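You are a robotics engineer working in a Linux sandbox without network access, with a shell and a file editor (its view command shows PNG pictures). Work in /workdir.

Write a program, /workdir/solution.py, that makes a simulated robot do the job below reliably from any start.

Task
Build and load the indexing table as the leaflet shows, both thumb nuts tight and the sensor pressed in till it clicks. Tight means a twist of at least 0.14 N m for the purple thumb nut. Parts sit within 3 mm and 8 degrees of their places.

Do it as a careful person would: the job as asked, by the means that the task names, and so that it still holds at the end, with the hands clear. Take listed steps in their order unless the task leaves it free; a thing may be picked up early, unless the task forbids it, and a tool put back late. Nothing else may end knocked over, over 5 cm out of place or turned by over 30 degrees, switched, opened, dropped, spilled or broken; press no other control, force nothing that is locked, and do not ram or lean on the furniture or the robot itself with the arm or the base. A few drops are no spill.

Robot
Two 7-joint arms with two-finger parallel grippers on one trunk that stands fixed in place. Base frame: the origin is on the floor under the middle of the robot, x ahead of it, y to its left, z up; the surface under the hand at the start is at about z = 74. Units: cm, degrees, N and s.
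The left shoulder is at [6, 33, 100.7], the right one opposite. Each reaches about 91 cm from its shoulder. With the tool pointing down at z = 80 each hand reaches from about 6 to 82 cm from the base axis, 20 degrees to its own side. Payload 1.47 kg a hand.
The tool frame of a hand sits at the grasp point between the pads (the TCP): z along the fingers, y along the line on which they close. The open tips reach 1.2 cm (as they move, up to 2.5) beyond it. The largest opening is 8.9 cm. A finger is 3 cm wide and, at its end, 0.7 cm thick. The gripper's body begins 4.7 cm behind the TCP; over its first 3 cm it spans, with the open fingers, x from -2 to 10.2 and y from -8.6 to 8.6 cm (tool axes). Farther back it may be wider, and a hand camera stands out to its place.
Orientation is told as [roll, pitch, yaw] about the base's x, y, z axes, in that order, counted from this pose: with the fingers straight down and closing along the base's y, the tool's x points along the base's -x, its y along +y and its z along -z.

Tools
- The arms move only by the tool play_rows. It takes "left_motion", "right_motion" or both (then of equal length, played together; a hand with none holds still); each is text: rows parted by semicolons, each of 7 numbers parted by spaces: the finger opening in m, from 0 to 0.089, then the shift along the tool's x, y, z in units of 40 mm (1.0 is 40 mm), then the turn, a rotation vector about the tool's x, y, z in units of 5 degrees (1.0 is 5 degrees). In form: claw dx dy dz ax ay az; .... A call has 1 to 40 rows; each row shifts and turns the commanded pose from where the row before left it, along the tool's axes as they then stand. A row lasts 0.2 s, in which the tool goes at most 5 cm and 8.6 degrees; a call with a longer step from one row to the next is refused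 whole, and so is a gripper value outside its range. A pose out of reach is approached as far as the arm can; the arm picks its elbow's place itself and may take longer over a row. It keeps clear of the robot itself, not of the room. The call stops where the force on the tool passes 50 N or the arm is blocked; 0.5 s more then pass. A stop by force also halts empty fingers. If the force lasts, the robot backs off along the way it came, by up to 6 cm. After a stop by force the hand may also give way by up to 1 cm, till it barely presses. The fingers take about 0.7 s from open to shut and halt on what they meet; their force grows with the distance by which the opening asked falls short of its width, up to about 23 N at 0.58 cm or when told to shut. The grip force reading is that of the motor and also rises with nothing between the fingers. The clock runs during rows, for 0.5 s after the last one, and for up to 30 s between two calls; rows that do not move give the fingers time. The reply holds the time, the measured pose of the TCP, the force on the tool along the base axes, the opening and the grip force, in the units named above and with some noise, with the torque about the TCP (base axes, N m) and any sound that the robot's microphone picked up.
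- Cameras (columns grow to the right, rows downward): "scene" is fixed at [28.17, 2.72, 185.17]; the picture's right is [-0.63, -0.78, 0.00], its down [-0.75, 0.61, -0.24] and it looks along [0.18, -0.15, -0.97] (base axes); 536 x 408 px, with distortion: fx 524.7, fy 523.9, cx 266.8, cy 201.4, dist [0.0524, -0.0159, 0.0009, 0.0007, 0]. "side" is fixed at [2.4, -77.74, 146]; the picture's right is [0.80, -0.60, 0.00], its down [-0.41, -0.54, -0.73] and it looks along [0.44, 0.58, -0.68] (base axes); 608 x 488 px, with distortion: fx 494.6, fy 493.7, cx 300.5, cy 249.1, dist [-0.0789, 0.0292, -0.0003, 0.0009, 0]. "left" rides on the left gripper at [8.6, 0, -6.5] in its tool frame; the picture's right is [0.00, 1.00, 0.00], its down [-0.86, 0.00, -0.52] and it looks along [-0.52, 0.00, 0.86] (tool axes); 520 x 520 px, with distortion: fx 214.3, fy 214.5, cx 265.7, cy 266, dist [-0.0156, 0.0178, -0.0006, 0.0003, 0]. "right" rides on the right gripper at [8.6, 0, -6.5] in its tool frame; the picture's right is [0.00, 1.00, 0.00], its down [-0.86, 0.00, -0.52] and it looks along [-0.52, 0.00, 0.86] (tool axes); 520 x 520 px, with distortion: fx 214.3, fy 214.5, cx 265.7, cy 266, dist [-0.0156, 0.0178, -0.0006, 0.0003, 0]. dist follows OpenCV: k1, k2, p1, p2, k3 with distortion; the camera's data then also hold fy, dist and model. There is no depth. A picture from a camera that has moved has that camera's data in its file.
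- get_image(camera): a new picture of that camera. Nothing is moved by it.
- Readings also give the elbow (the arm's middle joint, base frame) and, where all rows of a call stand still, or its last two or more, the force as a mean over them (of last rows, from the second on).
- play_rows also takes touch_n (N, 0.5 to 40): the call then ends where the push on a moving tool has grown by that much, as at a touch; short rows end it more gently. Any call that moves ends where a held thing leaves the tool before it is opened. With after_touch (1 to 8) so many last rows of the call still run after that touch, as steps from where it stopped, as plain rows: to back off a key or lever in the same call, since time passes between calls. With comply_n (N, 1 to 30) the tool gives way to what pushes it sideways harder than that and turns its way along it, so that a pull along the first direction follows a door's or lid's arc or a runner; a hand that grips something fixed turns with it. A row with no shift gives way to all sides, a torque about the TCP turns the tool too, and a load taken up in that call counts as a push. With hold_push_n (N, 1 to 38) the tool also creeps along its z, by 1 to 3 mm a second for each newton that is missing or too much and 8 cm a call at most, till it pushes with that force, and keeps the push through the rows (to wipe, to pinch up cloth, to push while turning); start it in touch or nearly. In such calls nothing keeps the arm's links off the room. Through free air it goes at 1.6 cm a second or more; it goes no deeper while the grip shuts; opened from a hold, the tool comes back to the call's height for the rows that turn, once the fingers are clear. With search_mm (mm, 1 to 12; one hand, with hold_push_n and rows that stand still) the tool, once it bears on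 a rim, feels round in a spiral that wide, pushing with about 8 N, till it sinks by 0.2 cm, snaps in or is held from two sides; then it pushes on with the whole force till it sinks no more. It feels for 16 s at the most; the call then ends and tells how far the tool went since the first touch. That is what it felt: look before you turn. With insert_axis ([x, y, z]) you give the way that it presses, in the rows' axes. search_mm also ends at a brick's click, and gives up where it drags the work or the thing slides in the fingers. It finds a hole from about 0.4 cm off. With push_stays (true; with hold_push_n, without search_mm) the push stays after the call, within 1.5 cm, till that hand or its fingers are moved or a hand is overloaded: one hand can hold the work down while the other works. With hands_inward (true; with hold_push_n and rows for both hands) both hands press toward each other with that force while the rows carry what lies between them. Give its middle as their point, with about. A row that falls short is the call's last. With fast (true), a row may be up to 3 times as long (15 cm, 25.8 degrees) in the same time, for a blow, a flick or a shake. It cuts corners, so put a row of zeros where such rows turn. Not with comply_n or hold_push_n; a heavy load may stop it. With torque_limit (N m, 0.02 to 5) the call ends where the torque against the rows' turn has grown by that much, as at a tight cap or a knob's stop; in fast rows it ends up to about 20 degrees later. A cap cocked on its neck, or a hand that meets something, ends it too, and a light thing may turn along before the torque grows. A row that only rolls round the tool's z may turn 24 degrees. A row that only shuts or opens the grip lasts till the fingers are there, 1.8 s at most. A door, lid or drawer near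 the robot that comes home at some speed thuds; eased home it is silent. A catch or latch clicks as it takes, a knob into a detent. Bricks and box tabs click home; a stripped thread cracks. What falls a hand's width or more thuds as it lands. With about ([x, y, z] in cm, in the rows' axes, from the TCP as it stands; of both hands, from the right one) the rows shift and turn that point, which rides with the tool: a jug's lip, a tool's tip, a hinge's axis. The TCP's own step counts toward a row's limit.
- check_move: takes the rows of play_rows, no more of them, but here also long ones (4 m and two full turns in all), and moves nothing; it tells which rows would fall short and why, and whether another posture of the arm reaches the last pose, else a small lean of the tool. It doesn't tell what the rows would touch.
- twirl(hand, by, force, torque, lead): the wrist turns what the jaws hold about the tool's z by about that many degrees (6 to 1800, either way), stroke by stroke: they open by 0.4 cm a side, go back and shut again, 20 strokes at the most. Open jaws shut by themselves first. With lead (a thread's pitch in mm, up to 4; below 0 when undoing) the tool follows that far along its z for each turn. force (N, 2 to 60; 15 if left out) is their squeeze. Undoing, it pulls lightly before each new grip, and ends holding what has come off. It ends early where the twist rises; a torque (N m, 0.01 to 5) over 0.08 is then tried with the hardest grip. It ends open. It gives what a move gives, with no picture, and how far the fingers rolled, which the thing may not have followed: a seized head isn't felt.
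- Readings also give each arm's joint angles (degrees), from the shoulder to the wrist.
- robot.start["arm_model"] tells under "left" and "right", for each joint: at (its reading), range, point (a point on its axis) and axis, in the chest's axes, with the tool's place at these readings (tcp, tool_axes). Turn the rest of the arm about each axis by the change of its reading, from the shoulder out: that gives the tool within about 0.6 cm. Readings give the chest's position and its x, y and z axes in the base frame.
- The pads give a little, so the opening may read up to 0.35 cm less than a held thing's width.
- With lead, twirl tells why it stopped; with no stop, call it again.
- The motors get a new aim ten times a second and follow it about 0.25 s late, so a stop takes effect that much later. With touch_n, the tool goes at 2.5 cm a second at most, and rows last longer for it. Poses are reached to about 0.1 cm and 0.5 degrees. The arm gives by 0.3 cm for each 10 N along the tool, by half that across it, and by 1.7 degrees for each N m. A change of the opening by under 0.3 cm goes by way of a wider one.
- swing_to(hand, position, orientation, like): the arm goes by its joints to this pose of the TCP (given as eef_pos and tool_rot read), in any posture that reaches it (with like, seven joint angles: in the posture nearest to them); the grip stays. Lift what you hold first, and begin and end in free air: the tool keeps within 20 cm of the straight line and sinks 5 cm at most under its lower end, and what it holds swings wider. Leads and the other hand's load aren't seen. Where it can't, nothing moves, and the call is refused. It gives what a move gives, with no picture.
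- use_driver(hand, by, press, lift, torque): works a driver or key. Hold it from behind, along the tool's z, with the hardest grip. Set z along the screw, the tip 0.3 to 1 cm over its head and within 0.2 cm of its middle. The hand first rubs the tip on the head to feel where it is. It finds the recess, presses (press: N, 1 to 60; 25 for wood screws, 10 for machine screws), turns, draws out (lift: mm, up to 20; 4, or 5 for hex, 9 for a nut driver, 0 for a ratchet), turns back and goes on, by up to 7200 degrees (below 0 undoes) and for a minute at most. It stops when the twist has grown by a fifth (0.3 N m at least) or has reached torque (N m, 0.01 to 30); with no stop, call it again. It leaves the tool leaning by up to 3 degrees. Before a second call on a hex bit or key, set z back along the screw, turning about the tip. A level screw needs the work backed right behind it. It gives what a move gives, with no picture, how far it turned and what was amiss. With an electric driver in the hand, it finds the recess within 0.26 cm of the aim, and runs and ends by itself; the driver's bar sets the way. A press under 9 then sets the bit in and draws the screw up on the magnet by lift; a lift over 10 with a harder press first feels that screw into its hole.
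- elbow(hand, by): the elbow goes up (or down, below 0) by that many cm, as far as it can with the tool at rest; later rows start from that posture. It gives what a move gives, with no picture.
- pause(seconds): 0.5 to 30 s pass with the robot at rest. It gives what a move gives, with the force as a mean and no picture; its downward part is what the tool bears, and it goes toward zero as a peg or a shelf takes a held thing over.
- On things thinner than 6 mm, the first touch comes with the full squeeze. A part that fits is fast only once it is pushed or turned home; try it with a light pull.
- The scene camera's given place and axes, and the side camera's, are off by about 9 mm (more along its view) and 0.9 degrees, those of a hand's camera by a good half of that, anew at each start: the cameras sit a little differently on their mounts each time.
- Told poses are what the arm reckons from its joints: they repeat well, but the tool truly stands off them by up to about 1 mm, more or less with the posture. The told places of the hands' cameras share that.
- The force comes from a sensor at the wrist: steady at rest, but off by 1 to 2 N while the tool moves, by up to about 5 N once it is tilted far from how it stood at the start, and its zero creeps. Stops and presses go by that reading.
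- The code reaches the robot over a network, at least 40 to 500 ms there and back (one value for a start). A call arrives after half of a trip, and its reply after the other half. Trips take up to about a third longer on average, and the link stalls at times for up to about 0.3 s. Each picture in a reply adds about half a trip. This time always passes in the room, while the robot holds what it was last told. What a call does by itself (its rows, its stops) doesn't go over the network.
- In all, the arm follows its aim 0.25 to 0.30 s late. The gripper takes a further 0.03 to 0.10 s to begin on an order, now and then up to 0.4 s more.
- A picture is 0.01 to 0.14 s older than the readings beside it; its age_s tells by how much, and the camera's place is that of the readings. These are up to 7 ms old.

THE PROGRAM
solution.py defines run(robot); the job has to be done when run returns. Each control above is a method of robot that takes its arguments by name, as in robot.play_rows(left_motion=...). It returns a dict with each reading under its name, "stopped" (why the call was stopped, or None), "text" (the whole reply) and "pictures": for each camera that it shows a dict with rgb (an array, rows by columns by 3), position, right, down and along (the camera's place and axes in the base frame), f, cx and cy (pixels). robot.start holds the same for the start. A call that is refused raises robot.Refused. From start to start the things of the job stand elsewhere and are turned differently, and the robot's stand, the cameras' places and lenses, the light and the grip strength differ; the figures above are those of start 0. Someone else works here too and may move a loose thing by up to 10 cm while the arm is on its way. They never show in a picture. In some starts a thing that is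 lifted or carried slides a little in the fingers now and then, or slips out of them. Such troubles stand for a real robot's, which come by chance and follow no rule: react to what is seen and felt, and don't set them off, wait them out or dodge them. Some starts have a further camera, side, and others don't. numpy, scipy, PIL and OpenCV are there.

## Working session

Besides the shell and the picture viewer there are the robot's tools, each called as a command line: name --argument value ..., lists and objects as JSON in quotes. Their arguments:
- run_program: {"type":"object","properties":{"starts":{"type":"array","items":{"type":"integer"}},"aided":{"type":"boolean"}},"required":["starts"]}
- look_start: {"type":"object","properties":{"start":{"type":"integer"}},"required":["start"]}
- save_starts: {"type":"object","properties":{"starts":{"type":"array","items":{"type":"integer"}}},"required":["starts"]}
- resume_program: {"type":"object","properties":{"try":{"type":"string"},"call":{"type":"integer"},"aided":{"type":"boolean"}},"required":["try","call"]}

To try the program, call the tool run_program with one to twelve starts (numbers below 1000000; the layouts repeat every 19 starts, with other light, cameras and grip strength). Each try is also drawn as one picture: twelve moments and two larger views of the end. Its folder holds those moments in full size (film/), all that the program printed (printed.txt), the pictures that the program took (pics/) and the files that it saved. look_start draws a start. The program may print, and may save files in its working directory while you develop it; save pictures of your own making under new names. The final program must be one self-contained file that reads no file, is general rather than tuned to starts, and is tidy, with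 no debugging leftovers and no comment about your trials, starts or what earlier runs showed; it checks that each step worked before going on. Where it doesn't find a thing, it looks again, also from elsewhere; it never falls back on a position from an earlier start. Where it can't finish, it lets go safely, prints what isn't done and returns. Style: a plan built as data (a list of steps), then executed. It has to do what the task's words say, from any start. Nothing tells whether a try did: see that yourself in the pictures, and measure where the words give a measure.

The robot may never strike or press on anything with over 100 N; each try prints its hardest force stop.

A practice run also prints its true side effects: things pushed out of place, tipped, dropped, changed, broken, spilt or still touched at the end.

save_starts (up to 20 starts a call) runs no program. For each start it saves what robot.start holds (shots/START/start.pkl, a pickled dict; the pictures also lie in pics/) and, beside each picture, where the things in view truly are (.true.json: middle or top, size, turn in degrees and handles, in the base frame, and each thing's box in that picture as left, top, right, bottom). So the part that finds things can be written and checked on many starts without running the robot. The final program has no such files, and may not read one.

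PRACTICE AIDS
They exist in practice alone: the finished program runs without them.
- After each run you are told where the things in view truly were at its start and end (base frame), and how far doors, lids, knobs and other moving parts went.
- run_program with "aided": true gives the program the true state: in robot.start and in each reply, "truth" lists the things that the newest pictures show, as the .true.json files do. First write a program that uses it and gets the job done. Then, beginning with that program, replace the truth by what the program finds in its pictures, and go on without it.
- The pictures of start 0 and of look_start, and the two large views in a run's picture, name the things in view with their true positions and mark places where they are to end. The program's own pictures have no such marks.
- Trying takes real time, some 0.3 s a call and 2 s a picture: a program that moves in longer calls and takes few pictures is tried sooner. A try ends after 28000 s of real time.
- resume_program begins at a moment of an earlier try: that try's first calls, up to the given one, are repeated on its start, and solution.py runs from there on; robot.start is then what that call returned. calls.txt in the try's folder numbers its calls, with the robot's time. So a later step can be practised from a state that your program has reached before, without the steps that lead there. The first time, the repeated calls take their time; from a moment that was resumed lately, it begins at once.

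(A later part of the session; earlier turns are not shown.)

run_program --starts '[48,49,43,33,35,36,34,23,27]'

```text
start 48: the program ran to its end; ended at 1860 s after 596 calls; force stops 0; side effects: none; picture: runs/018_start48/film.png
truly, at the start (base frame, cm): spindle plate middle [52.8, -7.3, 80.2], turned -90.0 degrees; brass bush middle [37.5, 7.0, 76.0], turned 30.0 degrees; brass bush middle [42.1, 17.1, 76.0], turned 87.0 degrees; orange drive wheel middle [55.5, 24.6, 77.4], turned -76.0 degrees; white star wheel middle [38.4, 28.5, 77.3], turned -97.0 degrees; round table plate middle [60.3, -39.5, 76.5], turned -57.0 degrees; blue nest cup middle [64.0, -8.3, 76.3], turned -64.0 degrees; blue nest cup middle [54.1, -26.5, 76.3], turned -30.0 degrees; blue nest cup middle [36.9, -12.6, 76.3], turned 6.0 degrees; blue nest cup middle [34.6, -27.3, 76.3], turned 57.0 degrees; red test slug middle [35.6, -49.7, 75.2], turned -169.0 degrees; black test slug middle [34.9, -40.8, 76.4], turned -13.0 degrees; yellow test slug middle [38.7, -1.7, 76.4], turned -29.0 degrees; purple thumb nut middle [51.1, 10.8, 75.9], turned -35.0 degrees; purple thumb nut middle [65.9, 0.6, 75.2], turned 43.0 degrees; green-headed sensor middle [64.4, -16.0, 79.8], turned 48.0 degrees
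truly, at the end (base frame, cm): spindle plate middle [52.8, -7.3, 80.2], turned -90.0 degrees; brass bush middle [52.9, -4.9, 77.2], turned -40.0 degrees; brass bush middle [52.8, -13.4, 77.2], turned -3.0 degrees; orange drive wheel middle [52.8, -14.4, 80.2], turned -89.0 degrees; white star wheel middle [52.9, -4.9, 80.1], turned 88.0 degrees; round table plate middle [52.9, -4.9, 82.7], turned 180.0 degrees; blue nest cup middle [52.9, -0.7, 82.6], turned -12.0 degrees; blue nest cup middle [52.8, -9.1, 82.6], turned -96.0 degrees; blue nest cup middle [48.7, -4.9, 82.6], turned -128.0 degrees; blue nest cup middle [57.1, -4.9, 82.6], turned 93.0 degrees; red test slug middle [52.8, -0.6, 83.8], turned -22.0 degrees; black test slug middle [48.8, -4.8, 83.8], turned -108.0 degrees; yellow test slug middle [57.2, -5.0, 83.8], turned -134.0 degrees; purple thumb nut middle [52.9, -4.9, 84.8], turned -68.0 degrees; purple thumb nut middle [52.8, -13.4, 83.3], turned -29.0 degrees; green-headed sensor middle [53.1, 3.8, 81.0], turned -92.0 degrees
The indexing table is built and loaded.
192 pictures 1753 s [bush on the tall spindle: the bush on the tall spindle has moved] [bush on the tall spindle: a part slipped out of the fingers] [cup by the drive wheel: a part slipped out of the fingers] [red slug: a part slipped out of the fingers]

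start 49: the program ran to its end; ended at 1634 s after 522 calls; force stops 0; side effects: none; picture: runs/018_start49/film.png
truly, at the start (base frame, cm): spindle plate middle [42.3, -4.8, 80.2], turned -89.0 degrees; brass bush middle [36.3, 16.4, 76.0], turned -128.0 degrees; brass bush middle [41.7, 17.5, 76.0], turned -125.0 degrees; orange drive wheel middle [48.2, 32.7, 77.4], turned 1.0 degrees; white star wheel middle [28.9, 26.6, 77.3], turned 95.0 degrees; round table plate middle [48.5, -34.5, 76.5], turned -65.0 degrees; blue nest cup middle [24.3, -16.2, 76.3], turned -123.0 degrees; blue nest cup middle [27.0, -30.6, 76.3], turned -141.0 degrees; blue nest cup middle [33.9, -47.0, 75.5], turned 94.0 degrees; blue nest cup middle [30.6, -9.0, 76.3], turned 119.0 degrees; red test slug middle [23.8, -23.6, 76.4], turned -10.0 degrees; black test slug middle [27.4, -48.4, 75.5], turned -173.0 degrees; yellow test slug middle [24.3, 6.3, 76.4], turned 19.0 degrees; purple thumb nut middle [29.9, 10.3, 75.9], turned -77.0 degrees; purple thumb nut middle [31.5, 1.6, 75.9], turned -20.0 degrees; green-headed sensor middle [59.4, -19.1, 75.6], turned 85.0 degrees
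truly, at the end (base frame, cm): spindle plate middle [42.3, -4.8, 80.2], turned -89.0 degrees; brass bush middle [42.4, -10.9, 77.2], turned -167.0 degrees; brass bush middle [42.3, -2.4, 77.2], turned 151.0 degrees; orange drive wheel middle [42.5, -12.0, 80.2], turned -90.0 degrees; white star wheel middle [42.4, -2.4, 80.1], turned 1.0 degrees; round table plate middle [42.4, -2.5, 82.7], turned 0.0 degrees; blue nest cup middle [42.4, -6.7, 82.6], turned -161.0 degrees; blue nest cup middle [38.2, -2.5, 82.6], turned -149.0 degrees; blue nest cup middle [42.4, 1.7, 82.6], turned -109.0 degrees; blue nest cup middle [46.6, -2.4, 82.6], turned -50.0 degrees; red test slug middle [42.4, 1.7, 83.8], turned -101.0 degrees; black test slug middle [38.3, -2.6, 83.8], turned 12.0 degrees; yellow test slug middle [46.6, -2.4, 83.8], turned -113.0 degrees; purple thumb nut middle [42.3, -2.4, 84.8], turned -77.0 degrees; purple thumb nut middle [42.4, -10.9, 83.3], turned 140.0 degrees; green-headed sensor middle [42.3, 6.3, 81.0], turned -90.0 degrees
The indexing table is built and loaded.
161 pictures 1593 s

start 43: the program ran to its end; ended at 1402 s after 455 calls; force stops 0; side effects: none; picture: runs/018_start43/film.png
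truly, at the start (base frame, cm): spindle plate middle [49.1, 0.0, 80.2], turned 97.0 degrees; brass bush middle [40.4, 27.2, 76.0], turned 4.0 degrees; brass bush middle [34.8, -10.4, 76.0], turned 8.0 degrees; orange drive wheel middle [52.4, 35.7, 77.4], turned -144.0 degrees; white star wheel middle [32.8, 39.0, 77.3], turned 12.0 degrees; round table plate middle [47.9, -34.4, 76.5], turned 18.0 degrees; blue nest cup middle [29.0, -2.0, 76.3], turned 179.0 degrees; blue nest cup middle [34.5, -36.6, 76.3], turned -107.0 degrees; blue nest cup middle [25.3, -24.8, 76.3], turned -3.0 degrees; blue nest cup middle [26.7, -15.3, 76.3], turned 85.0 degrees; red test slug middle [30.6, -27.4, 76.4], turned -117.0 degrees; black test slug middle [37.8, -20.1, 76.4], turned -103.0 degrees; yellow test slug middle [34.1, -1.5, 76.4], turned -167.0 degrees; purple thumb nut middle [28.6, -7.4, 75.9], turned 40.0 degrees; purple thumb nut middle [30.9, 27.7, 75.9], turned 86.0 degrees; green-headed sensor middle [43.2, -17.8, 79.8], turned 53.0 degrees
truly, at the end (base frame, cm): spindle plate middle [49.1, 0.0, 80.2], turned 97.0 degrees; brass bush middle [49.4, -2.4, 77.2], turned 0.0 degrees; brass bush middle [48.3, 6.0, 77.2], turned -22.0 degrees; orange drive wheel middle [48.2, 7.1, 80.2], turned 95.0 degrees; white star wheel middle [49.4, -2.4, 80.1], turned 7.0 degrees; round table plate middle [49.4, -2.4, 82.7], turned -173.0 degrees; blue nest cup middle [53.6, -1.9, 82.6], turned 142.0 degrees; blue nest cup middle [49.9, -6.5, 82.6], turned 158.0 degrees; blue nest cup middle [45.3, -2.9, 82.6], turned -21.0 degrees; blue nest cup middle [48.9, 1.8, 82.6], turned -107.0 degrees; red test slug middle [49.9, -6.5, 83.8], turned -56.0 degrees; black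 test slug middle [53.6, -1.9, 83.8], turned 53.0 degrees; yellow test slug middle [45.3, -2.9, 83.8], turned -124.0 degrees; purple thumb nut middle [48.3, 6.0, 83.3], turned 96.0 degrees; purple thumb nut middle [49.4, -2.4, 84.8], turned 144.0 degrees; green-headed sensor middle [50.3, -11.0, 81.0], turned 97.0 degrees
The indexing table is built and loaded.
143 pictures 1381 s

start 33: the program ran to its end; ended at 1845 s after 597 calls; force stops 0; side effects: none; picture: runs/018_start33/film.png
truly, at the start (base frame, cm): spindle plate middle [52.2, -13.2, 80.2], turned -89.0 degrees; brass bush middle [66.2, -16.4, 75.0], turned 93.0 degrees; brass bush middle [40.0, -7.4, 76.0], turned -94.0 degrees; orange drive wheel middle [58.8, 24.9, 77.4], turned 177.0 degrees; white star wheel middle [43.1, 18.7, 77.3], turned -54.0 degrees; round table plate middle [65.1, -45.0, 76.5], turned -97.0 degrees; blue nest cup middle [53.9, -51.7, 76.3], turned 176.0 degrees; blue nest cup middle [36.7, -40.5, 76.3], turned -179.0 degrees; blue nest cup middle [36.0, -19.7, 76.3], turned 86.0 degrees; blue nest cup middle [34.2, -12.1, 76.3], turned -122.0 degrees; red test slug middle [36.4, -50.8, 76.4], turned 29.0 degrees; black test slug middle [37.8, -34.5, 76.4], turned -9.0 degrees; yellow test slug middle [35.0, -26.3, 76.4], turned -148.0 degrees; purple thumb nut middle [41.0, -17.8, 75.9], turned -150.0 degrees; purple thumb nut middle [63.4, -9.3, 75.9], turned 137.0 degrees; green-headed sensor middle [67.8, -2.3, 78.2], turned 93.0 degrees
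truly, at the end (base frame, cm): spindle plate middle [52.2, -13.2, 80.2], turned -89.0 degrees; brass bush middle [52.2, -10.9, 77.2], turned -36.0 degrees; brass bush middle [52.4, -19.3, 77.2], turned -168.0 degrees; orange drive wheel middle [52.3, -20.4, 80.2], turned -89.0 degrees; white star wheel middle [52.2, -10.8, 80.1], turned 91.0 degrees; round table plate middle [52.3, -10.8, 82.7], turned -178.0 degrees; blue nest cup middle [56.5, -10.7, 82.6], turned -174.0 degrees; blue nest cup middle [52.1, -6.6, 82.6], turned -148.0 degrees; blue nest cup middle [48.1, -11.0, 82.6], turned 17.0 degrees; blue nest cup middle [52.4, -15.0, 82.6], turned -139.0 degrees; red test slug middle [52.1, -6.6, 83.8], turned 3.0 degrees; black test slug middle [48.1, -10.9, 83.8], turned -59.0 degrees; yellow test slug middle [56.5, -10.7, 83.8], turned 148.0 degrees; purple thumb nut middle [52.2, -10.8, 84.8], turned -144.0 degrees; purple thumb nut middle [52.3, -19.3, 83.3], turned 16.0 degrees; green-headed sensor middle [52.2, -2.1, 81.0], turned -89.0 degrees
Stopped: the cup by the sensor was not found. Not done: cup by the sensor, cup at the back, red slug, black slug, yellow slug.
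197 pictures 1640 s [drive wheel: a part is stuck]

start 35: the program ran to its end; ended at 1625 s after 517 calls; force stops 0; side effects: none; picture: runs/018_start35/film.png
truly, at the start (base frame, cm): spindle plate middle [47.7, -19.2, 80.2], turned -90.0 degrees; brass bush middle [61.1, -25.2, 74.8], turned 150.0 degrees; brass bush middle [61.7, -0.9, 75.0], turned 89.0 degrees; orange drive wheel middle [53.7, 12.8, 77.4], turned -154.0 degrees; white star wheel middle [39.1, 17.8, 77.3], turned 163.0 degrees; round table plate middle [53.9, -52.2, 76.5], turned 98.0 degrees; blue nest cup middle [58.1, -38.2, 76.3], turned 0.0 degrees; blue nest cup middle [58.5, -32.2, 76.3], turned -91.0 degrees; blue nest cup middle [34.7, -48.1, 76.3], turned 30.0 degrees; blue nest cup middle [34.5, -24.2, 76.3], turned 173.0 degrees; red test slug middle [37.3, -38.6, 76.4], turned -9.0 degrees; black test slug middle [31.5, -30.0, 76.4], turned 107.0 degrees; yellow test slug middle [28.6, -17.9, 76.4], turned 173.0 degrees; purple thumb nut middle [59.7, -9.6, 75.9], turned -35.0 degrees; purple thumb nut middle [37.6, -0.7, 75.9], turned -30.0 degrees; green-headed sensor middle [47.5, -42.1, 79.8], turned 77.0 degrees
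truly, at the end (base frame, cm): spindle plate middle [47.7, -19.2, 80.2], turned -90.0 degrees; brass bush middle [47.7, -16.8, 77.2], turned 21.0 degrees; brass bush middle [47.7, -25.3, 77.2], turned -133.0 degrees; orange drive wheel middle [47.6, -26.3, 80.2], turned -91.0 degrees; white star wheel middle [47.7, -16.7, 80.1], turned -1.0 degrees; round table plate middle [47.7, -16.7, 82.7], turned 90.0 degrees; blue nest cup middle [47.7, -20.9, 82.6], turned 84.0 degrees; blue nest cup middle [43.6, -16.6, 82.6], turned -82.0 degrees; blue nest cup middle [47.8, -12.5, 82.6], turned -157.0 degrees; blue nest cup middle [51.9, -16.7, 82.6], turned -3.0 degrees; red test slug middle [47.8, -12.5, 83.8], turned -49.0 degrees; black test slug middle [43.6, -16.6, 83.8], turned -36.0 degrees; yellow test slug middle [51.9, -16.7, 83.8], turned 142.0 degrees; purple thumb nut middle [47.6, -25.3, 83.3], turned 126.0 degrees; purple thumb nut middle [47.7, -16.8, 84.8], turned 42.0 degrees; green-headed sensor middle [47.9, -8.1, 81.0], turned -89.0 degrees
The indexing table is built and loaded.
163 pictures 1503 s [bush on the tall spindle: the bush on the tall spindle has moved]

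start 36: the program ran to its end; ended at 1764 s after 555 calls; force stops 0; side effects: none; picture: runs/018_start36/film.png
truly, at the start (base frame, cm): spindle plate middle [46.9, 1.4, 80.2], turned -90.0 degrees; brass bush middle [34.9, -0.3, 76.0], turned -161.0 degrees; brass bush middle [29.8, 1.2, 76.0], turned -143.0 degrees; orange drive wheel middle [55.0, 28.7, 77.4], turned 12.0 degrees; white star wheel middle [33.6, 35.9, 77.3], turned 30.0 degrees; round table plate middle [57.7, -35.6, 76.5], turned 60.0 degrees; blue nest cup middle [56.7, -20.5, 76.3], turned 163.0 degrees; blue nest cup middle [37.4, -38.8, 76.3], turned 64.0 degrees; blue nest cup middle [31.9, -8.8, 76.3], turned -110.0 degrees; blue nest cup middle [36.4, -20.1, 76.3], turned -157.0 degrees; red test slug middle [27.6, -30.5, 76.4], turned -81.0 degrees; black test slug middle [46.7, -21.6, 76.4], turned -151.0 degrees; yellow test slug middle [60.5, -14.5, 75.7], turned 123.0 degrees; purple thumb nut middle [31.4, 7.8, 75.9], turned -61.0 degrees; purple thumb nut middle [28.8, 25.0, 75.9], turned 36.0 degrees; green-headed sensor middle [45.0, -43.8, 75.1], turned -138.0 degrees
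truly, at the end (base frame, cm): spindle plate middle [46.8, 1.4, 80.2], turned -90.0 degrees; brass bush middle [46.8, 3.8, 77.2], turned -158.0 degrees; brass bush middle [46.9, -4.7, 77.2], turned -151.0 degrees; orange drive wheel middle [46.9, -5.6, 80.2], turned -90.0 degrees; white star wheel middle [46.8, 3.9, 80.1], turned 90.0 degrees; round table plate middle [46.8, 3.8, 82.7], turned -90.0 degrees; blue nest cup middle [46.9, -0.4, 82.6], turned -77.0 degrees; blue nest cup middle [46.8, 8.1, 82.6], turned -133.0 degrees; blue nest cup middle [51.0, 3.8, 82.6], turned -92.0 degrees; blue nest cup middle [42.6, 3.8, 82.6], turned 47.0 degrees; red test slug middle [46.8, 8.1, 83.8], turned 11.0 degrees; black test slug middle [42.5, 3.8, 83.8], turned 13.0 degrees; yellow test slug middle [51.0, 3.8, 83.8], turned -41.0 degrees; purple thumb nut middle [46.8, 3.8, 84.8], turned -85.0 degrees; purple thumb nut middle [46.9, -4.7, 83.3], turned 14.0 degrees; green-headed sensor middle [47.0, 12.5, 81.0], turned -90.0 degrees
Stopped: the cup at the back was not found. Not done: cup at the back, cup by the label, black slug, yellow slug.
186 pictures 1661 s

start 34: the program ran to its end; ended at 2272 s after 800 calls; force stops 0; side effects: none; picture: runs/018_start34/film.png
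truly, at the start (base frame, cm): spindle plate middle [42.6, -5.7, 80.2], turned -89.0 degrees; brass bush middle [24.5, 15.7, 76.0], turned -125.0 degrees; brass bush middle [36.9, 18.1, 76.0], turned -68.0 degrees; orange drive wheel middle [43.8, 29.8, 77.4], turned 167.0 degrees; white star wheel middle [26.2, 23.7, 77.3], turned -179.0 degrees; round table plate middle [51.1, -30.1, 76.5], turned -9.0 degrees; blue nest cup middle [30.2, -33.8, 76.3], turned 129.0 degrees; blue nest cup middle [25.8, -24.7, 76.3], turned 52.0 degrees; blue nest cup middle [25.9, -46.0, 76.3], turned 120.0 degrees; blue nest cup middle [30.5, -10.9, 76.3], turned -177.0 degrees; red test slug middle [49.8, -41.3, 76.4], turned 96.0 degrees; black test slug middle [23.7, -0.8, 76.4], turned 4.0 degrees; yellow test slug middle [32.0, -45.1, 76.4], turned -23.0 degrees; purple thumb nut middle [30.9, -19.0, 75.9], turned 136.0 degrees; purple thumb nut middle [55.6, 11.3, 75.2], turned 91.0 degrees; green-headed sensor middle [53.2, 3.7, 79.8], turned 7.0 degrees
truly, at the end (base frame, cm): spindle plate middle [42.6, -5.7, 80.2], turned -89.0 degrees; brass bush middle [42.6, -11.8, 77.2], turned -173.0 degrees; brass bush middle [42.6, -3.3, 77.2], turned -84.0 degrees; orange drive wheel middle [42.7, -12.9, 80.2], turned -90.0 degrees; white star wheel middle [42.5, -3.3, 80.1], turned -88.0 degrees; round table plate middle [42.5, -3.3, 82.7], turned -85.0 degrees; blue nest cup middle [46.7, -2.9, 82.6], turned 130.0 degrees; blue nest cup middle [42.8, -7.5, 82.6], turned -51.0 degrees; blue nest cup middle [42.1, 0.9, 82.6], turned -131.0 degrees; blue nest cup middle [38.3, -3.6, 82.6], turned 150.0 degrees; red test slug middle [42.0, 0.8, 83.8], turned -48.0 degrees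; black test slug middle [38.3, -3.6, 83.8], turned -38.0 degrees; yellow test slug middle [46.6, -2.8, 83.8], turned -172.0 degrees; purple thumb nut middle [42.5, -3.3, 84.8], turned -149.0 degrees; purple thumb nut middle [42.6, -11.8, 83.3], turned -165.0 degrees; green-headed sensor middle [53.2, 3.7, 79.8], turned 7.0 degrees
Stopped: the yellow slug would not stay in place. Not done: yellow slug, sensor.
268 pictures 2329 s

start 23: the program ran to its end; ended at 1455 s after 467 calls; force stops 0; side effects: none; picture: runs/018_start23/film.png
truly, at the start (base frame, cm): spindle plate middle [47.3, -6.4, 80.2], turned -90.0 degrees; brass bush middle [60.4, -21.3, 74.8], turned -59.0 degrees; brass bush middle [31.3, -11.2, 76.0], turned -20.0 degrees; orange drive wheel middle [57.7, 29.1, 77.4], turned 65.0 degrees; white star wheel middle [32.6, 32.4, 77.3], turned 3.0 degrees; round table plate middle [57.0, -43.3, 76.5], turned -21.0 degrees; blue nest cup middle [32.0, -49.4, 75.1], turned 98.0 degrees; blue nest cup middle [48.1, -25.1, 76.3], turned 76.0 degrees; blue nest cup middle [32.5, -40.4, 76.3], turned 46.0 degrees; blue nest cup middle [29.9, -30.3, 76.3], turned 41.0 degrees; red test slug middle [39.4, -50.7, 75.5], turned -3.0 degrees; black test slug middle [44.2, -33.1, 76.4], turned -135.0 degrees; yellow test slug middle [33.2, -6.1, 76.4], turned 139.0 degrees; purple thumb nut middle [32.7, -0.1, 75.9], turned -118.0 degrees; purple thumb nut middle [29.6, 9.4, 75.9], turned 32.0 degrees; green-headed sensor middle [36.6, -17.8, 79.8], turned 44.0 degrees
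truly, at the end (base frame, cm): spindle plate middle [47.3, -6.4, 80.2], turned -90.0 degrees; brass bush middle [47.3, -4.1, 77.2], turned 34.0 degrees; brass bush middle [47.3, -12.6, 77.2], turned -133.0 degrees; orange drive wheel middle [47.3, -13.6, 80.2], turned -89.0 degrees; white star wheel middle [47.3, -4.1, 80.1], turned -89.0 degrees; round table plate middle [47.3, -4.0, 82.7], turned -89.0 degrees; blue nest cup middle [47.3, 0.1, 82.6], turned -73.0 degrees; blue nest cup middle [47.4, -8.2, 82.6], turned 168.0 degrees; blue nest cup middle [51.6, -4.0, 82.6], turned 39.0 degrees; blue nest cup middle [43.1, -4.0, 82.6], turned 37.0 degrees; red test slug middle [47.3, 0.1, 83.8], turned 11.0 degrees; black test slug middle [43.1, -4.0, 83.8], turned 7.0 degrees; yellow test slug middle [51.6, -4.0, 83.8], turned 40.0 degrees; purple thumb nut middle [47.3, -4.0, 84.8], turned -177.0 degrees; purple thumb nut middle [47.3, -12.5, 83.3], turned 0.0 degrees; green-headed sensor middle [47.4, 4.7, 81.0], turned -89.0 degrees
The indexing table is built and loaded.
151 pictures 1430 s [cup by the drive wheel: the cup by the drive wheel has moved]

start 27: the program ran to its end; ended at 2696 s after 1075 calls; force stops 0; side effects: none; picture: runs/018_start27/film.png
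truly, at the start (base frame, cm): spindle plate middle [46.2, -5.9, 80.2], turned 174.0 degrees; brass bush middle [67.0, -2.5, 74.8], turned 179.0 degrees; brass bush middle [33.2, 9.6, 76.0], turned 61.0 degrees; orange drive wheel middle [59.5, 24.4, 77.4], turned 53.0 degrees; white star wheel middle [39.7, 32.2, 77.3], turned -7.0 degrees; round table plate middle [65.6, -38.3, 76.3], turned 40.0 degrees; blue nest cup middle [64.2, -26.0, 76.3], turned -91.0 degrees; blue nest cup middle [35.8, -48.2, 75.6], turned -171.0 degrees; blue nest cup middle [47.4, -43.3, 76.3], turned -118.0 degrees; blue nest cup middle [46.3, -25.0, 76.3], turned 177.0 degrees; red test slug middle [34.8, -31.6, 76.4], turned 140.0 degrees; black test slug middle [49.3, -32.5, 76.4], turned 73.0 degrees; yellow test slug middle [55.2, 9.5, 76.4], turned 149.0 degrees; purple thumb nut middle [49.2, 30.1, 75.9], turned -128.0 degrees; purple thumb nut middle [42.9, 7.0, 75.9], turned 164.0 degrees; green-headed sensor middle [38.2, -24.1, 79.8], turned 86.0 degrees
truly, at the end (base frame, cm): spindle plate middle [46.2, -6.0, 80.2], turned 174.0 degrees; brass bush middle [40.2, -5.3, 77.2], turned 69.0 degrees; brass bush middle [48.6, -6.2, 77.2], turned -59.0 degrees; orange drive wheel middle [39.1, -5.2, 80.2], turned 173.0 degrees; white star wheel middle [48.7, -6.2, 80.1], turned 86.0 degrees; round table plate middle [48.7, -6.2, 82.7], turned 88.0 degrees; blue nest cup middle [48.8, -2.0, 82.6], turned 114.0 degrees; blue nest cup middle [52.8, -6.2, 82.6], turned -80.0 degrees; blue nest cup middle [48.6, -10.4, 82.6], turned -12.0 degrees; blue nest cup middle [44.5, -6.0, 82.6], turned 121.0 degrees; red test slug middle [52.8, -6.2, 83.8], turned -139.0 degrees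; black test slug middle [48.8, -2.0, 83.8], turned 171.0 degrees; yellow test slug middle [48.6, -10.5, 83.8], turned 85.0 degrees; purple thumb nut middle [40.2, -5.4, 83.3], turned 43.0 degrees; purple thumb nut middle [48.6, -6.2, 84.8], turned 146.0 degrees; green-headed sensor middle [38.2, -24.1, 79.8], turned 86.0 degrees
Stopped: the yellow slug would not stay in place. Not done: yellow slug, sensor.
367 pictures 2867 s [nut on the short spindle: the fingers did not close on the nut on the short spindle] [cup at the back: a part slipped out of the fingers] [cup by the drive wheel: the cup by the drive wheel does not go home]
```

```bash
cd /workdir && wc -l src/*.py dev/debug.py && cat build.sh && cat src/g_job.py
```

```text
  194 src/a_geometry.py
   90 src/b_parts.py
  290 src/c_vision.py
  232 src/d_scene.py
  189 src/e_arm.py
  245 src/f_planning.py
  464 src/g_job.py
   39 dev/debug.py
 1743 total
#!/bin/sh
# build.sh dev | final
cd /workdir
if [ "$1" = final ]; then cat src/*.py | grep -v '#DEBUG' > solution.py; else cat src/*.py dev/debug.py $2 > solution.py; fi
wc -l solution.py


# ---------------------------------------------------------------- the plan

# Each step puts one part `onto` another, at a `place` in that one's frame. From `entry` above its seat on,
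# the part is guided by a spindle or a hole. `finish` names what has to be done there before letting go.
Step = namedtuple("Step", "name kind colour onto place entry finish", defaults=[None])
PLAN = [
    Step("bush on the tall spindle", BUSH, "brass", "spindle plate", (TABLE_SPINDLE, 0, 1.2), 8.8),
    Step("bush on the short spindle", BUSH, "brass", "spindle plate", (DRIVE_SPINDLE, 0, 1.2), 7.3),
    Step("drive wheel", DRIVE, "orange", "spindle plate", (DRIVE_SPINDLE, 0, 2.8), 5.7, "square_up"),
    Step("star wheel", STAR, "grey", "spindle plate", (TABLE_SPINDLE, 0, 2.8), 7.2),
    Step("table plate", TABLE, "grey", "star wheel", (0, 0, 3.4), 3.8),
    Step("nut on the tall spindle", NUT, "purple", "spindle plate", (TABLE_SPINDLE, 0, 8.8), 1.2, "tighten"),
    Step("nut on the short spindle", NUT, "purple", "spindle plate", (DRIVE_SPINDLE, 0, 7.3), 1.2, "tighten"),
    Step("cup by the sensor", CUP, "blue", "table plate", (*SENSOR_NEST, 0.1), 0.7, "square_up"),
    Step("cup at the back", CUP, "blue", "table plate", (*BACK_NEST, 0.1), 0.7, "square_up"),
    Step("cup by the label", CUP, "blue", "table plate", (*LABEL_NEST, 0.1), 0.7, "square_up"),
    Step("cup by the drive wheel", CUP, "blue", "table plate", (*DRIVE_NEST, 0.1), 0.7, "square_up"),
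    Step("red slug", SLUG, "red", "cup by the sensor", (0, 0, 1.1), 1.2),
    Step("black slug", SLUG, "black", "cup by the label", (0, 0, 1.1), 1.2),
    Step("yellow slug", SLUG, "yellow", "cup at the back", (0, 0, 1.1), 1.2, "square_up"),
    Step("sensor", SENSOR, "green", "spindle plate", (SOCKET, 0, 1.2), 1.2, "press_home"),
]
OVERVIEW = [(50, 36, 90), (42, 30, 150), (50, 20, -90)]   # x, y and heading of the left hand; mirrored for the right
CALIBRATION = [(-20, 0), (-135, -15), (135, 28), (80, -20)]   # heading, from straight out, and lean
THREAD_PITCH, THREAD_START = 1.25, 0.85   # mm; cm above the nut's seat
TIGHT, TIGHTENING = 0.16, 0.22   # N m
PLAY = 0.25   # how far above its seat a part may seem to be when it is home
ATTEMPTS = 12


# ---------------------------------------------------------------- doing the job

class Job:
    def __init__(self, robot):
        self.arms = [Arm(robot, "left"), Arm(robot, "right")]
        self.arm = self.arms[0]   # the one at work; the other is parked
        self.scene = Scene([Thing(step.name, step.kind, step.colour) for step in PLAN])
        self.move = self.held = None   # the move under way, and its thing's pose in the tool's frame

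    # ---- getting about

    def use(self, arm):
        if arm is not self.arm or abs(arm.joints[2]) > 50:
            self.travel(self.arm.ready, WIDE_OPEN)
            if arm is not self.arm:
                self.arm.swing(self.arm.parked)
            self.arm = arm
            arm.swing(arm.ready)

    def travel(self, end, opening=None):
        """Go up, across and down to a pose; the fingers open or close on the way across."""
        arm, load = self.arm, self.move and self.move.thing
        skin = finger_skin(round(opening or arm.opening, 1), 0)
        if load:
            points = apply(self.held, np.concatenate([prism.skin[::25] for prism in load.kind.prisms]))
            skin = np.r_[skin, points, points + UP]
        first, *waypoints = route(arm, end, Relief(self.scene.obstacles(load)), skin)
        if opening and apply(arm.pose, skin)[:, 2].min() < SAFE_HEIGHT - 1.5:
            arm.move(first)
        arm.claw = opening or arm.claw
        above = shift(z=min(waypoints[-1][2, 3] - end[2, 3], 6)) @ end
        if arm.chain.solve(above)[1][0] < 0:
            above = end
        arm.move(first, *waypoints, above, pace=0.7 if load else 1.0)
        if above[2, 3] > end[2, 3] + 0.01 and arm.feel(end, 7, 0.5):
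            raise Trouble("something is in the way")

    def rise(self):
        """Draw the hand up till it, and what it holds, is clear of the things."""
        arm, points = self.arm, finger_skin(round(self.arm.opening, 1), 0)
        if self.move:
            points = np.r_[points, apply(self.held, self.move.thing.kind.corners)]
        height = SAFE_HEIGHT - apply(arm.pose, points)[:, 2].min()
        if height > 0:
            clear = backed_off(arm.pose, min(height, 3))
            poses = np.array([shift(z=more) @ clear for more in spaced(0, max(height - 3, 0), 1)])
            top = poses[max(np.sum(arm.chain.solve(poses)[1] > 0) - 1, 0)]
            if not self.move:
                arm.move(clear, top, pace=0.4)
            elif arm.feel(top, 9, 0.5):
                self.let_go()
                raise Trouble("a part is stuck")

    # ---- looking

    def overview(self, ahead):
        """Pictures of the whole bench from high up, by each hand in turn."""
        views = []
        for arm, other in self.arms, self.arms[::-1]:
            other.swing(other.parked)
            self.arm, own = arm, []
            for x, y, heading in OVERVIEW:
                arm.swing(hand_pose((x + ahead, y * arm.side - 8, 106), heading * arm.side))
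                own.append(arm.look())
            arm.camera.balance(own)
            views += own
        return views

    def survey(self):
        """Find the spindle plate, learn from it how the hands' cameras sit, and find the other things."""
        scene = self.scene
        for ahead in (0, -8, 5):
            views = self.overview(ahead)
            if scene.find_fixtures(views):
                for arm in self.arms[::-1]:
                    self.use(arm)
                    outward = bearing(scene.plate.middle - arm.chain.shoulder)
                    views += [self.look_at(scene.plate.middle, [], 24, outward + heading * arm.side, lean)
                              for heading, lean in CALIBRATION]
                scene.calibrate_on_plate(views)
            if not scene.plate.lost and not scene.leaflet.lost:
                break
        if scene.plate.lost:
            raise Missing("the spindle plate was not found")
        scene.review(Chart(views, WORKSPACE))
        scene.calibrate_on_parts(views)

    def look_at(self, point, earlier, distance, heading=None, lean=0):
        arm = self.arm
        heading = arm.lean_and_heading(arm.pose)[1] if heading is None else heading
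        around = [thing.body for thing in self.scene.known() if np.linalg.norm(thing.middle - point) > 1]
        relief = Relief(self.scene.obstacles(self.move and self.move.thing))
        self.travel(viewpoint(arm, point, relief, around, earlier, distance, heading, lean), None if self.move else WIDE_OPEN)
        return arm.look()

    def look_around(self, point, distance):
        """A chart of a place from three sides."""
        if not self.move:
            self.use(min(self.arms, key=lambda arm: max(abs(np.linalg.norm((point - arm.chain.shoulder)[:2]) - 42), 14)
                         - 3 * (arm is self.arm) + 2 * len(arm.mishaps)))
        views = []
        for _ in range(3):
            views.append(self.look_at(point, views, distance))
        return Chart(views, np.repeat(point[:2], 2) + distance * np.array([-1, 1, -1, 1]))

    def locate(self, thing):
        """Measure a thing from close by. If it is not where it was last seen, search the bench from there outward."""
        scene, distance = self.scene, 19 + max(thing.kind.radius - 2, 0)
        last = (scene.mat if thing.place is None else thing).middle
        spots = apply(scene.mat.pose, lattice((-10, 16), np.linspace(-45, 45, 4), [0]))
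        for point in [last, *sorted(spots, key=lambda spot: np.linalg.norm(spot - last))]:
            chart = self.look_around(point, distance if point is last else 27)
            if scene.find(thing, chart) and np.linalg.norm(thing.middle - point) > 4:
                chart = self.look_around(thing.middle, distance)
                scene.find(thing, chart)
            if not thing.lost:
                scene.review(chart)
                return
        raise Missing(f"the {thing.name} was not found")

    def sight_load(self, view):
        """Measure how the thing sits in the fingers: it may have slid down, or even swung."""
        thing = self.move.thing
        guess, edges = view.tool @ self.held, [self.scene.edges_of(thing, [each.body for each in self.scene.assembly()])]
        pose, support = best_fit(fit([view], edges, shift(z=-slid) @ guess, (0.02, 0.02, 1, 0.3, 0.3, 0.5), (6, 4, 3, 2, 2))
                                 for slid in (0, 0.5, 1))
        self.note("load", (pose - guess)[:3, 3], rotation_vector(pose @ inverse(guess)), support) #DEBUG
        if support < 0.5:
            swung = (turned_about(shift(z=-slid) @ guess, apply(view.tool, 1.5 * UP), angle * view.tool[:3, 1])
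                     for slid in (0, 0.7) for angle in (-30, -15, 0, 15, 30))
            other = best_fit(fit([view], edges, each, (0.1, 0.1, 0.5, 2, 2, 2), (9, 6, 4, 3, 2, 2)) for each in swung)
            self.note(" swung", (other[0] - guess)[:3, 3], rotation_vector(other[0] @ inverse(guess)), other[1]) #DEBUG
            pose, support = other if other[1] > support + 0.15 else (pose, support)
        if support > 0.3:
            self.held = inverse(view.tool) @ pose

    def sight_assembly(self, views, turns=(0,)):
        """Measure where the spindle plate stands, and how the wheels on it are turned, trying these turns for them."""
        scene, load = self.scene, [(self.move.thing.kind.prisms, views[0].tool @ self.held)] if self.move else []
        pose, support = fit(views, [scene.edges_of(scene.plate, load)], scene.plate.pose, ON_LEVEL, (6, 4, 3, 2, 2))
        self.note("plate", (pose - scene.plate.pose)[:3, 3], yaw_of(pose), support) #DEBUG
        if support < 0.26:
            self.rise()
            self.locate(scene.plate)
            raise Trouble("the spindle plate has moved")
        scene.plate.place = pose
        for wheel in scene.assembly():
            if wheel.kind.wheel and not any(other.base is wheel and other.kind.wheel for other in scene.assembly()):
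                edges = scene.edges_of(wheel, load + [other.body for other in scene.assembly(wheel)])
                fits = [fit(views, [edges], wheel.pose @ turn(z=angle), ON_SPINDLE, (6, 4, 3, 2))
                        for angle in turns if abs(angle) <= wheel.kind.period / 2]
                pose, support = best_fit([fits[0], *((pose, support - 0.02) for pose, support in fits)])
                if support > 0.45:
                    wheel.place = wheel.place @ turn(z=yaw_of(inverse(wheel.pose) @ pose))
                self.note(" ", wheel.name, yaw_of(inverse(scene.plate.pose) @ wheel.pose), support) #DEBUG

    def seat(self, step):
        return self.scene.things[step.onto].pose @ shift(*step.place)

    def sits(self, step, pose, height=0.0):
        """Whether a part with this pose is on its seat; with a height, whether it is on its way in from there."""
        offset = inverse(self.seat(step)) @ pose
        x, y, z = apply(offset, step.kind.middle * UP) - step.kind.middle * UP
        return (math.hypot(x, y) < 0.4 and -0.6 < z < height + 0.45 and tilt_of(offset) < 8
                and (height > 0 or step.kind.period == ROUND or abs(wrap(yaw_of(offset), step.kind.period)) < 5))

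    def seen_seated(self, step, views, height=0.0):
        thing = self.scene.things[step.name]
        edges = self.scene.edges_of(thing, [other.body for other in self.scene.assembly(thing)])
        pose, support = best_fit(fit(views, [edges], self.seat(step) @ shift(z=z), (0.1, 0.1, 0.3, 1, 1, 3), (5, 3, 2, 2))
                                 for z in (0, 0.5, 1))
        self.note("seated", (inverse(self.seat(step)) @ pose)[:3, 3], rotation_vector(inverse(self.seat(step)) @ pose), support) #DEBUG
        return support > 0.4 and self.sits(step, pose, height)

    # ---- handling

    def take(self, move):
        """Close the fingers on a thing, after a last look at it."""
        arm, thing = move.arm, move.thing
        self.use(arm)
        self.travel(backed_off(move.pick.tool, 4), move.width + 2 * move.pick.gap)
        edges = [self.scene.edges_of(thing, [other.body for other in self.scene.known(thing)])]
        view = arm.look()
        pose, support = fit([view], edges, thing.pose, (0.3, 0.3, FIXED, FIXED, FIXED, 0.3), (5, 3, 2, 2))
        self.note("last look", (pose - thing.pose)[:3, 3], support, thing.colour_seen([view], pose)) #DEBUG
        if support < 0.38 or thing.colour_seen([view], pose) < 0.15 and support < 0.55:
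            raise Trouble(f"the {thing.name} has moved")
        tool = pose @ move.grasp
        arm.move(backed_off(tool, 3.5))
        if arm.feel(tool, 5, 0.3) and not arm.near(tool, 0.3, 5):
            raise Trouble(f"the fingers met something at the {thing.name}")
        arm.grip(move.width - 1)
        if abs(arm.opening - move.width) > 0.4:
            arm.grip(move.width + 2 * move.pick.gap)
            raise Trouble(f"the fingers did not close on the {thing.name}")
        view = arm.look()
        guess = shift(z=tool[2, 3] - view.tool[2, 3]) @ view.tool @ inverse(move.grasp)
        pose, support = fit([view], edges, guess, (0.2, 0.2, FIXED, 0.1, 0.1, 0.5), (5, 3, 2, 2))
        self.note("gripped", arm.opening, (view.tool - tool)[:3, 3], (pose - guess)[:3, 3] @ tool[:3, :3], support) #DEBUG
        self.move, self.held = move, inverse(view.tool) @ (pose if support > 0.35 else guess)

    def let_go(self):
        move, self.move = self.move, None
        move.thing.base, move.thing.place = None, self.arm.pose @ self.held
        self.arm.grip(move.width + 2 * min(move.place.gap, 0.6))
        self.rise()

    def set_down(self):
        """Put the thing in the fingers on the mat."""
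        arm, move = self.arm, self.move
        self.travel(backed_off(move.place.tool, 3))
        self.check_grip()
        if arm.feel(shift(z=move.place.lift - 0.1) @ move.place.tool, 4, 0.15) and not arm.near(move.place.tool, 1.3, 5):
            raise Trouble("something lies on the spot")
        self.let_go()
        if tilt_of(move.thing.pose) < 40:
            move.thing.place = levelled(move.thing.pose, move.thing.kind)

    def check_grip(self):
        if abs(self.arm.opening - self.move.width) > 0.5:
            raise Trouble("a part slipped out of the fingers")

    def way_to_go(self, step):
        """How much lower the thing in the fingers has to come. A bush may be let go above its seat, to slide home."""
        slid = -(self.move.grasp @ self.held)[2, 3]
        end = THREAD_START if step.kind is NUT else max(self.move.place.lift - slid, 0)
        self.note(" at", (inverse(self.seat(step)) @ self.arm.pose @ self.held)[:3, 3], end, (self.arm.reply["stopped"] or "")[28:80]) #DEBUG
        return (inverse(self.seat(step)) @ self.arm.pose @ self.held)[2, 3] - end

    def bring(self, step):
        """Carry the thing in the fingers over its seat, line it up by sight and lower it till it touches."""
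        arm = self.arm
        turned = inverse(self.seat(step)) @ self.move.place.tool @ inverse(self.move.grasp)

        def tool_at(height):
            return self.seat(step) @ frame(height * UP, turned[:3, :3]) @ inverse(self.held)

        self.travel(tool_at(step.entry + 2))
        self.check_grip()
        view = arm.look()
        self.sight_load(view)
        self.sight_assembly([view])
        if tilt_of(self.move.grasp @ self.held) > 8:
            raise Trouble(f"the {step.name} has swung in the fingers")
        arm.heard = ""
        arm.move(tool_at(step.entry + 1))
        self.note(" miss", (arm.pose - arm.goal)[:3, 3], rotation_vector(arm.pose @ inverse(arm.goal))) #DEBUG
        arm.feel(tool_at(step.entry + 0.7 - self.way_to_go(step)), 4, max(step.entry / 34, 0.12))

    def work_in(self, step):
        """Where a part has caught on a rim, feel for the way in; a wheel may also need a little turn to and fro."""
        arm = self.arm
        if self.way_to_go(step) > PLAY:
            self.sight_load(arm.look())
        for again in (False, True):
            if self.way_to_go(step) > PLAY or step.kind is NUT and not again:
                arm.play([arm.pose] * 5, hold_push_n=7, search_mm=3, insert_axis=(-arm.pose[2, :3]).tolist())
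            if self.way_to_go(step) > PLAY and step.kind.wheel:
                axis, angles = apply(arm.pose, self.held[:3, 3]), 4 * np.sin(np.linspace(0, 2 * math.pi, 24))
                arm.play([turned_about(arm.pose, axis, angle * UP) for angle in angles], hold_push_n=3)
        if self.way_to_go(step) > PLAY:
            raise Trouble(f"the {step.name} does not go home")

    def tighten(self, step):
        """Run the nut down its thread, with the fingertips kept above the hub under it, and try the twist."""
        arm = self.arm
        height = self.seat(step)[2, 3] + tip_reach(NUT.widths[0]) + 0.55
        for by in [360] + [720] * 5:
            stiff = arm.twirl(by, TIGHTENING, THREAD_PITCH)
            self.note("twirl", arm.reply.get("fingers rolled"), arm.reply["stopped"], (inverse(self.seat(step)) @ arm.pose @ self.held)[:3, 3], arm.joints[6], arm.heard) #DEBUG
            arm.grip(NUT.widths[0] + 1)
            arm.move(shift(z=height - arm.pose[2, 3]) @ arm.pose)
            view = arm.look()
            if not self.seen_seated(step, [view], step.entry):
                break
            if stiff and self.seen_seated(step, [view]) and self.bears_twist():
                return
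        self.let_go()
        raise Trouble(f"the {step.name} does not get tight")

    def bears_twist(self):
        arm = self.arm
        arm.grip(0)
        stopped = arm.play([arm.pose @ turn(z=0.2 * row) for row in range(ROWS_PER_CALL)], torque_limit=TIGHT)
        self.note("twist", stopped, arm.heard) #DEBUG
        return "torque grew" in stopped

    def square_up(self, step):
        """Turn the wheel that bears the thing in the fingers, or is that thing, till it is in line with the plate."""
        arm, wheel = self.arm, self.scene.things[step.name if step.kind.wheel else step.onto]
        while not wheel.kind.wheel:
            wheel = wheel.base
        for _ in range(3):
            self.move.thing.place = arm.pose @ self.held
            self.sight_assembly([arm.look()])
            skew = wrap(yaw_of(inverse(self.scene.plate.pose) @ wheel.pose), wheel.kind.period)
            if abs(skew) < 1.0:
                break
            arm.play(arm.line(arm.pose, turned_about(arm.pose, wheel.middle, -skew * UP), 0.1), touch_n=6)

    def press_home(self, step):
        arm = self.arm
        for force in (10, 16, 24):
            if not arm.clicked:
                arm.play([arm.pose] * 10, hold_push_n=force)
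                self.note("press", force, arm.heard) #DEBUG
                arm.play([shift(z=0.02 * force) @ arm.pose] * 2)
        if not arm.clicked:
            raise Trouble(f"the {step.name} does not click")

    # ---- one step

    def choose_move(self, step):
        """How to get on with a step's part; if the fingers have no room at it, how to put a neighbour aside."""
        scene, thing = self.scene, self.scene.things[step.name]
        arms = sorted(self.arms, key=lambda arm: arm is not self.arm)
        for each in sorted(scene.loose(), key=lambda other: np.linalg.norm(other.middle - thing.middle))[:3]:
            seat = seat_target(step.kind, self.seat(step), step.entry) if each is thing else None
            if each is not thing:
                self.locate(each)
            move = plan_move(each, seat, Relief(scene.obstacles(each, *scene.riders(each))), arms)
            if move:
                return move
        raise Trouble(f"neither hand can get at the {step.name}")

    def replan(self, seat=None):
        """Choose anew where to bring the thing in the fingers."""
        thing = self.move.thing
        thing.place = self.arm.pose @ self.held
        hold = (0, self.move.width, inverse(self.held)[None])
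        move = plan_move(thing, seat, Relief(self.scene.obstacles(thing)), [self.arm], hold)
        self.move = move._replace(pick=self.move.pick) if move else self.move._replace(place=self.move.pick, final=False)

    def recover(self, seat):
        """After a mishap, draw back. A thing that is still in the fingers is then bound for this seat, or the mat."""
        arm = self.arm
        if self.move:
            arm.grip(self.move.width - 1)
            if abs(arm.opening - self.move.width) > 0.5:
                thing, self.move = self.move.thing, None
                thing.base, thing.place, thing.lost = None, levelled(arm.pose @ self.held, thing.kind), True
        self.rise()
        if self.move:
            self.replan(seat if self.move.final else None)

    def attempt(self, step):
        """Take a step's part, or what is in its way, one move further. Tells whether the step is done."""
        thing, entered = self.scene.things[step.name], False
        if not self.move:
            self.locate(thing)
            if self.sits(step, thing.pose) and (thing.finished or not step.finish):
                return True
            move = self.choose_move(step)
            entered = move.final and self.sits(step, thing.pose, step.entry)
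            self.take(move)
            if not entered:
                self.rise()
        if not self.move.final:
            self.set_down()
            return False
        if not entered:
            self.bring(step)
        self.work_in(step)
        if step.finish:
            getattr(self, step.finish)(step)
            thing.finished = True
        self.let_go()
        return self.seen_seated(step, [self.arm.look()])

    def carry_out(self, step):
        thing, mishaps, reason = self.scene.things[step.name], 0, f"the {step.name} would not stay in place"
        for arm in self.arms:
            arm.mishaps.clear()
        for _ in range(ATTEMPTS):
            try:
                if mishaps:
                    self.recover(seat_target(step.kind, self.seat(step), step.entry) if mishaps % 2 else None)
                if self.attempt(step):
                    thing.base, thing.place = self.scene.things[step.onto], shift(*step.place)
                    return
                mishaps = 0
            except Missing:
                raise
            except Trouble as trouble:
                self.note("TROUBLE", trouble, self.arm.joints) #DEBUG
                self.arm.mishaps.append(self.arm.goal)
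                mishaps, reason = mishaps + 1, str(trouble)
        self.recover(None)
        raise Trouble(reason)

    def inspect(self):
        """The steps whose parts, of those that still show, are not as they should be."""
        things = self.scene.things
        views = self.look_around(things["table plate"].middle, 24).views
        self.sight_assembly(views, sorted(range(-180, 180, 9), key=abs))
        faulty = [step for step in PLAN if step.kind not in (BUSH, STAR, TABLE)
                  and not (self.sits(step, things[step.name].pose) and self.seen_seated(step, views))]
        for thing in (things[step.name] for step in faulty):
            thing.base, thing.place = None, thing.pose
        return faulty

    def withdraw(self):
        """Put down whatever is still held and take both hands out of the way."""
        try:
            if self.move:
                self.replan()
                self.set_down()
            self.travel(self.arm.ready, WIDE_OPEN)
            self.arm.swing(self.arm.parked)
        except Trouble as trouble:
            print(f"The {self.arm.name} hand could not withdraw: {trouble}.")

    def note(self, *things): pass #DEBUG


def run(robot):
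    job, to_do = Job(robot), list(PLAN)
    try:
        job.survey()
        for _ in range(3):
            while to_do:
                job.carry_out(to_do[0])
                to_do.pop(0)
            to_do = job.inspect()
            if not to_do:
                break
        else:
            raise Trouble("some parts do not look right")
        print("The indexing table is built and loaded.")
    except Trouble as trouble:
        print(f"Stopped: {trouble}. Not done: {', '.join(step.name for step in to_do) or 'the last inspection'}.")
    job.withdraw()
```

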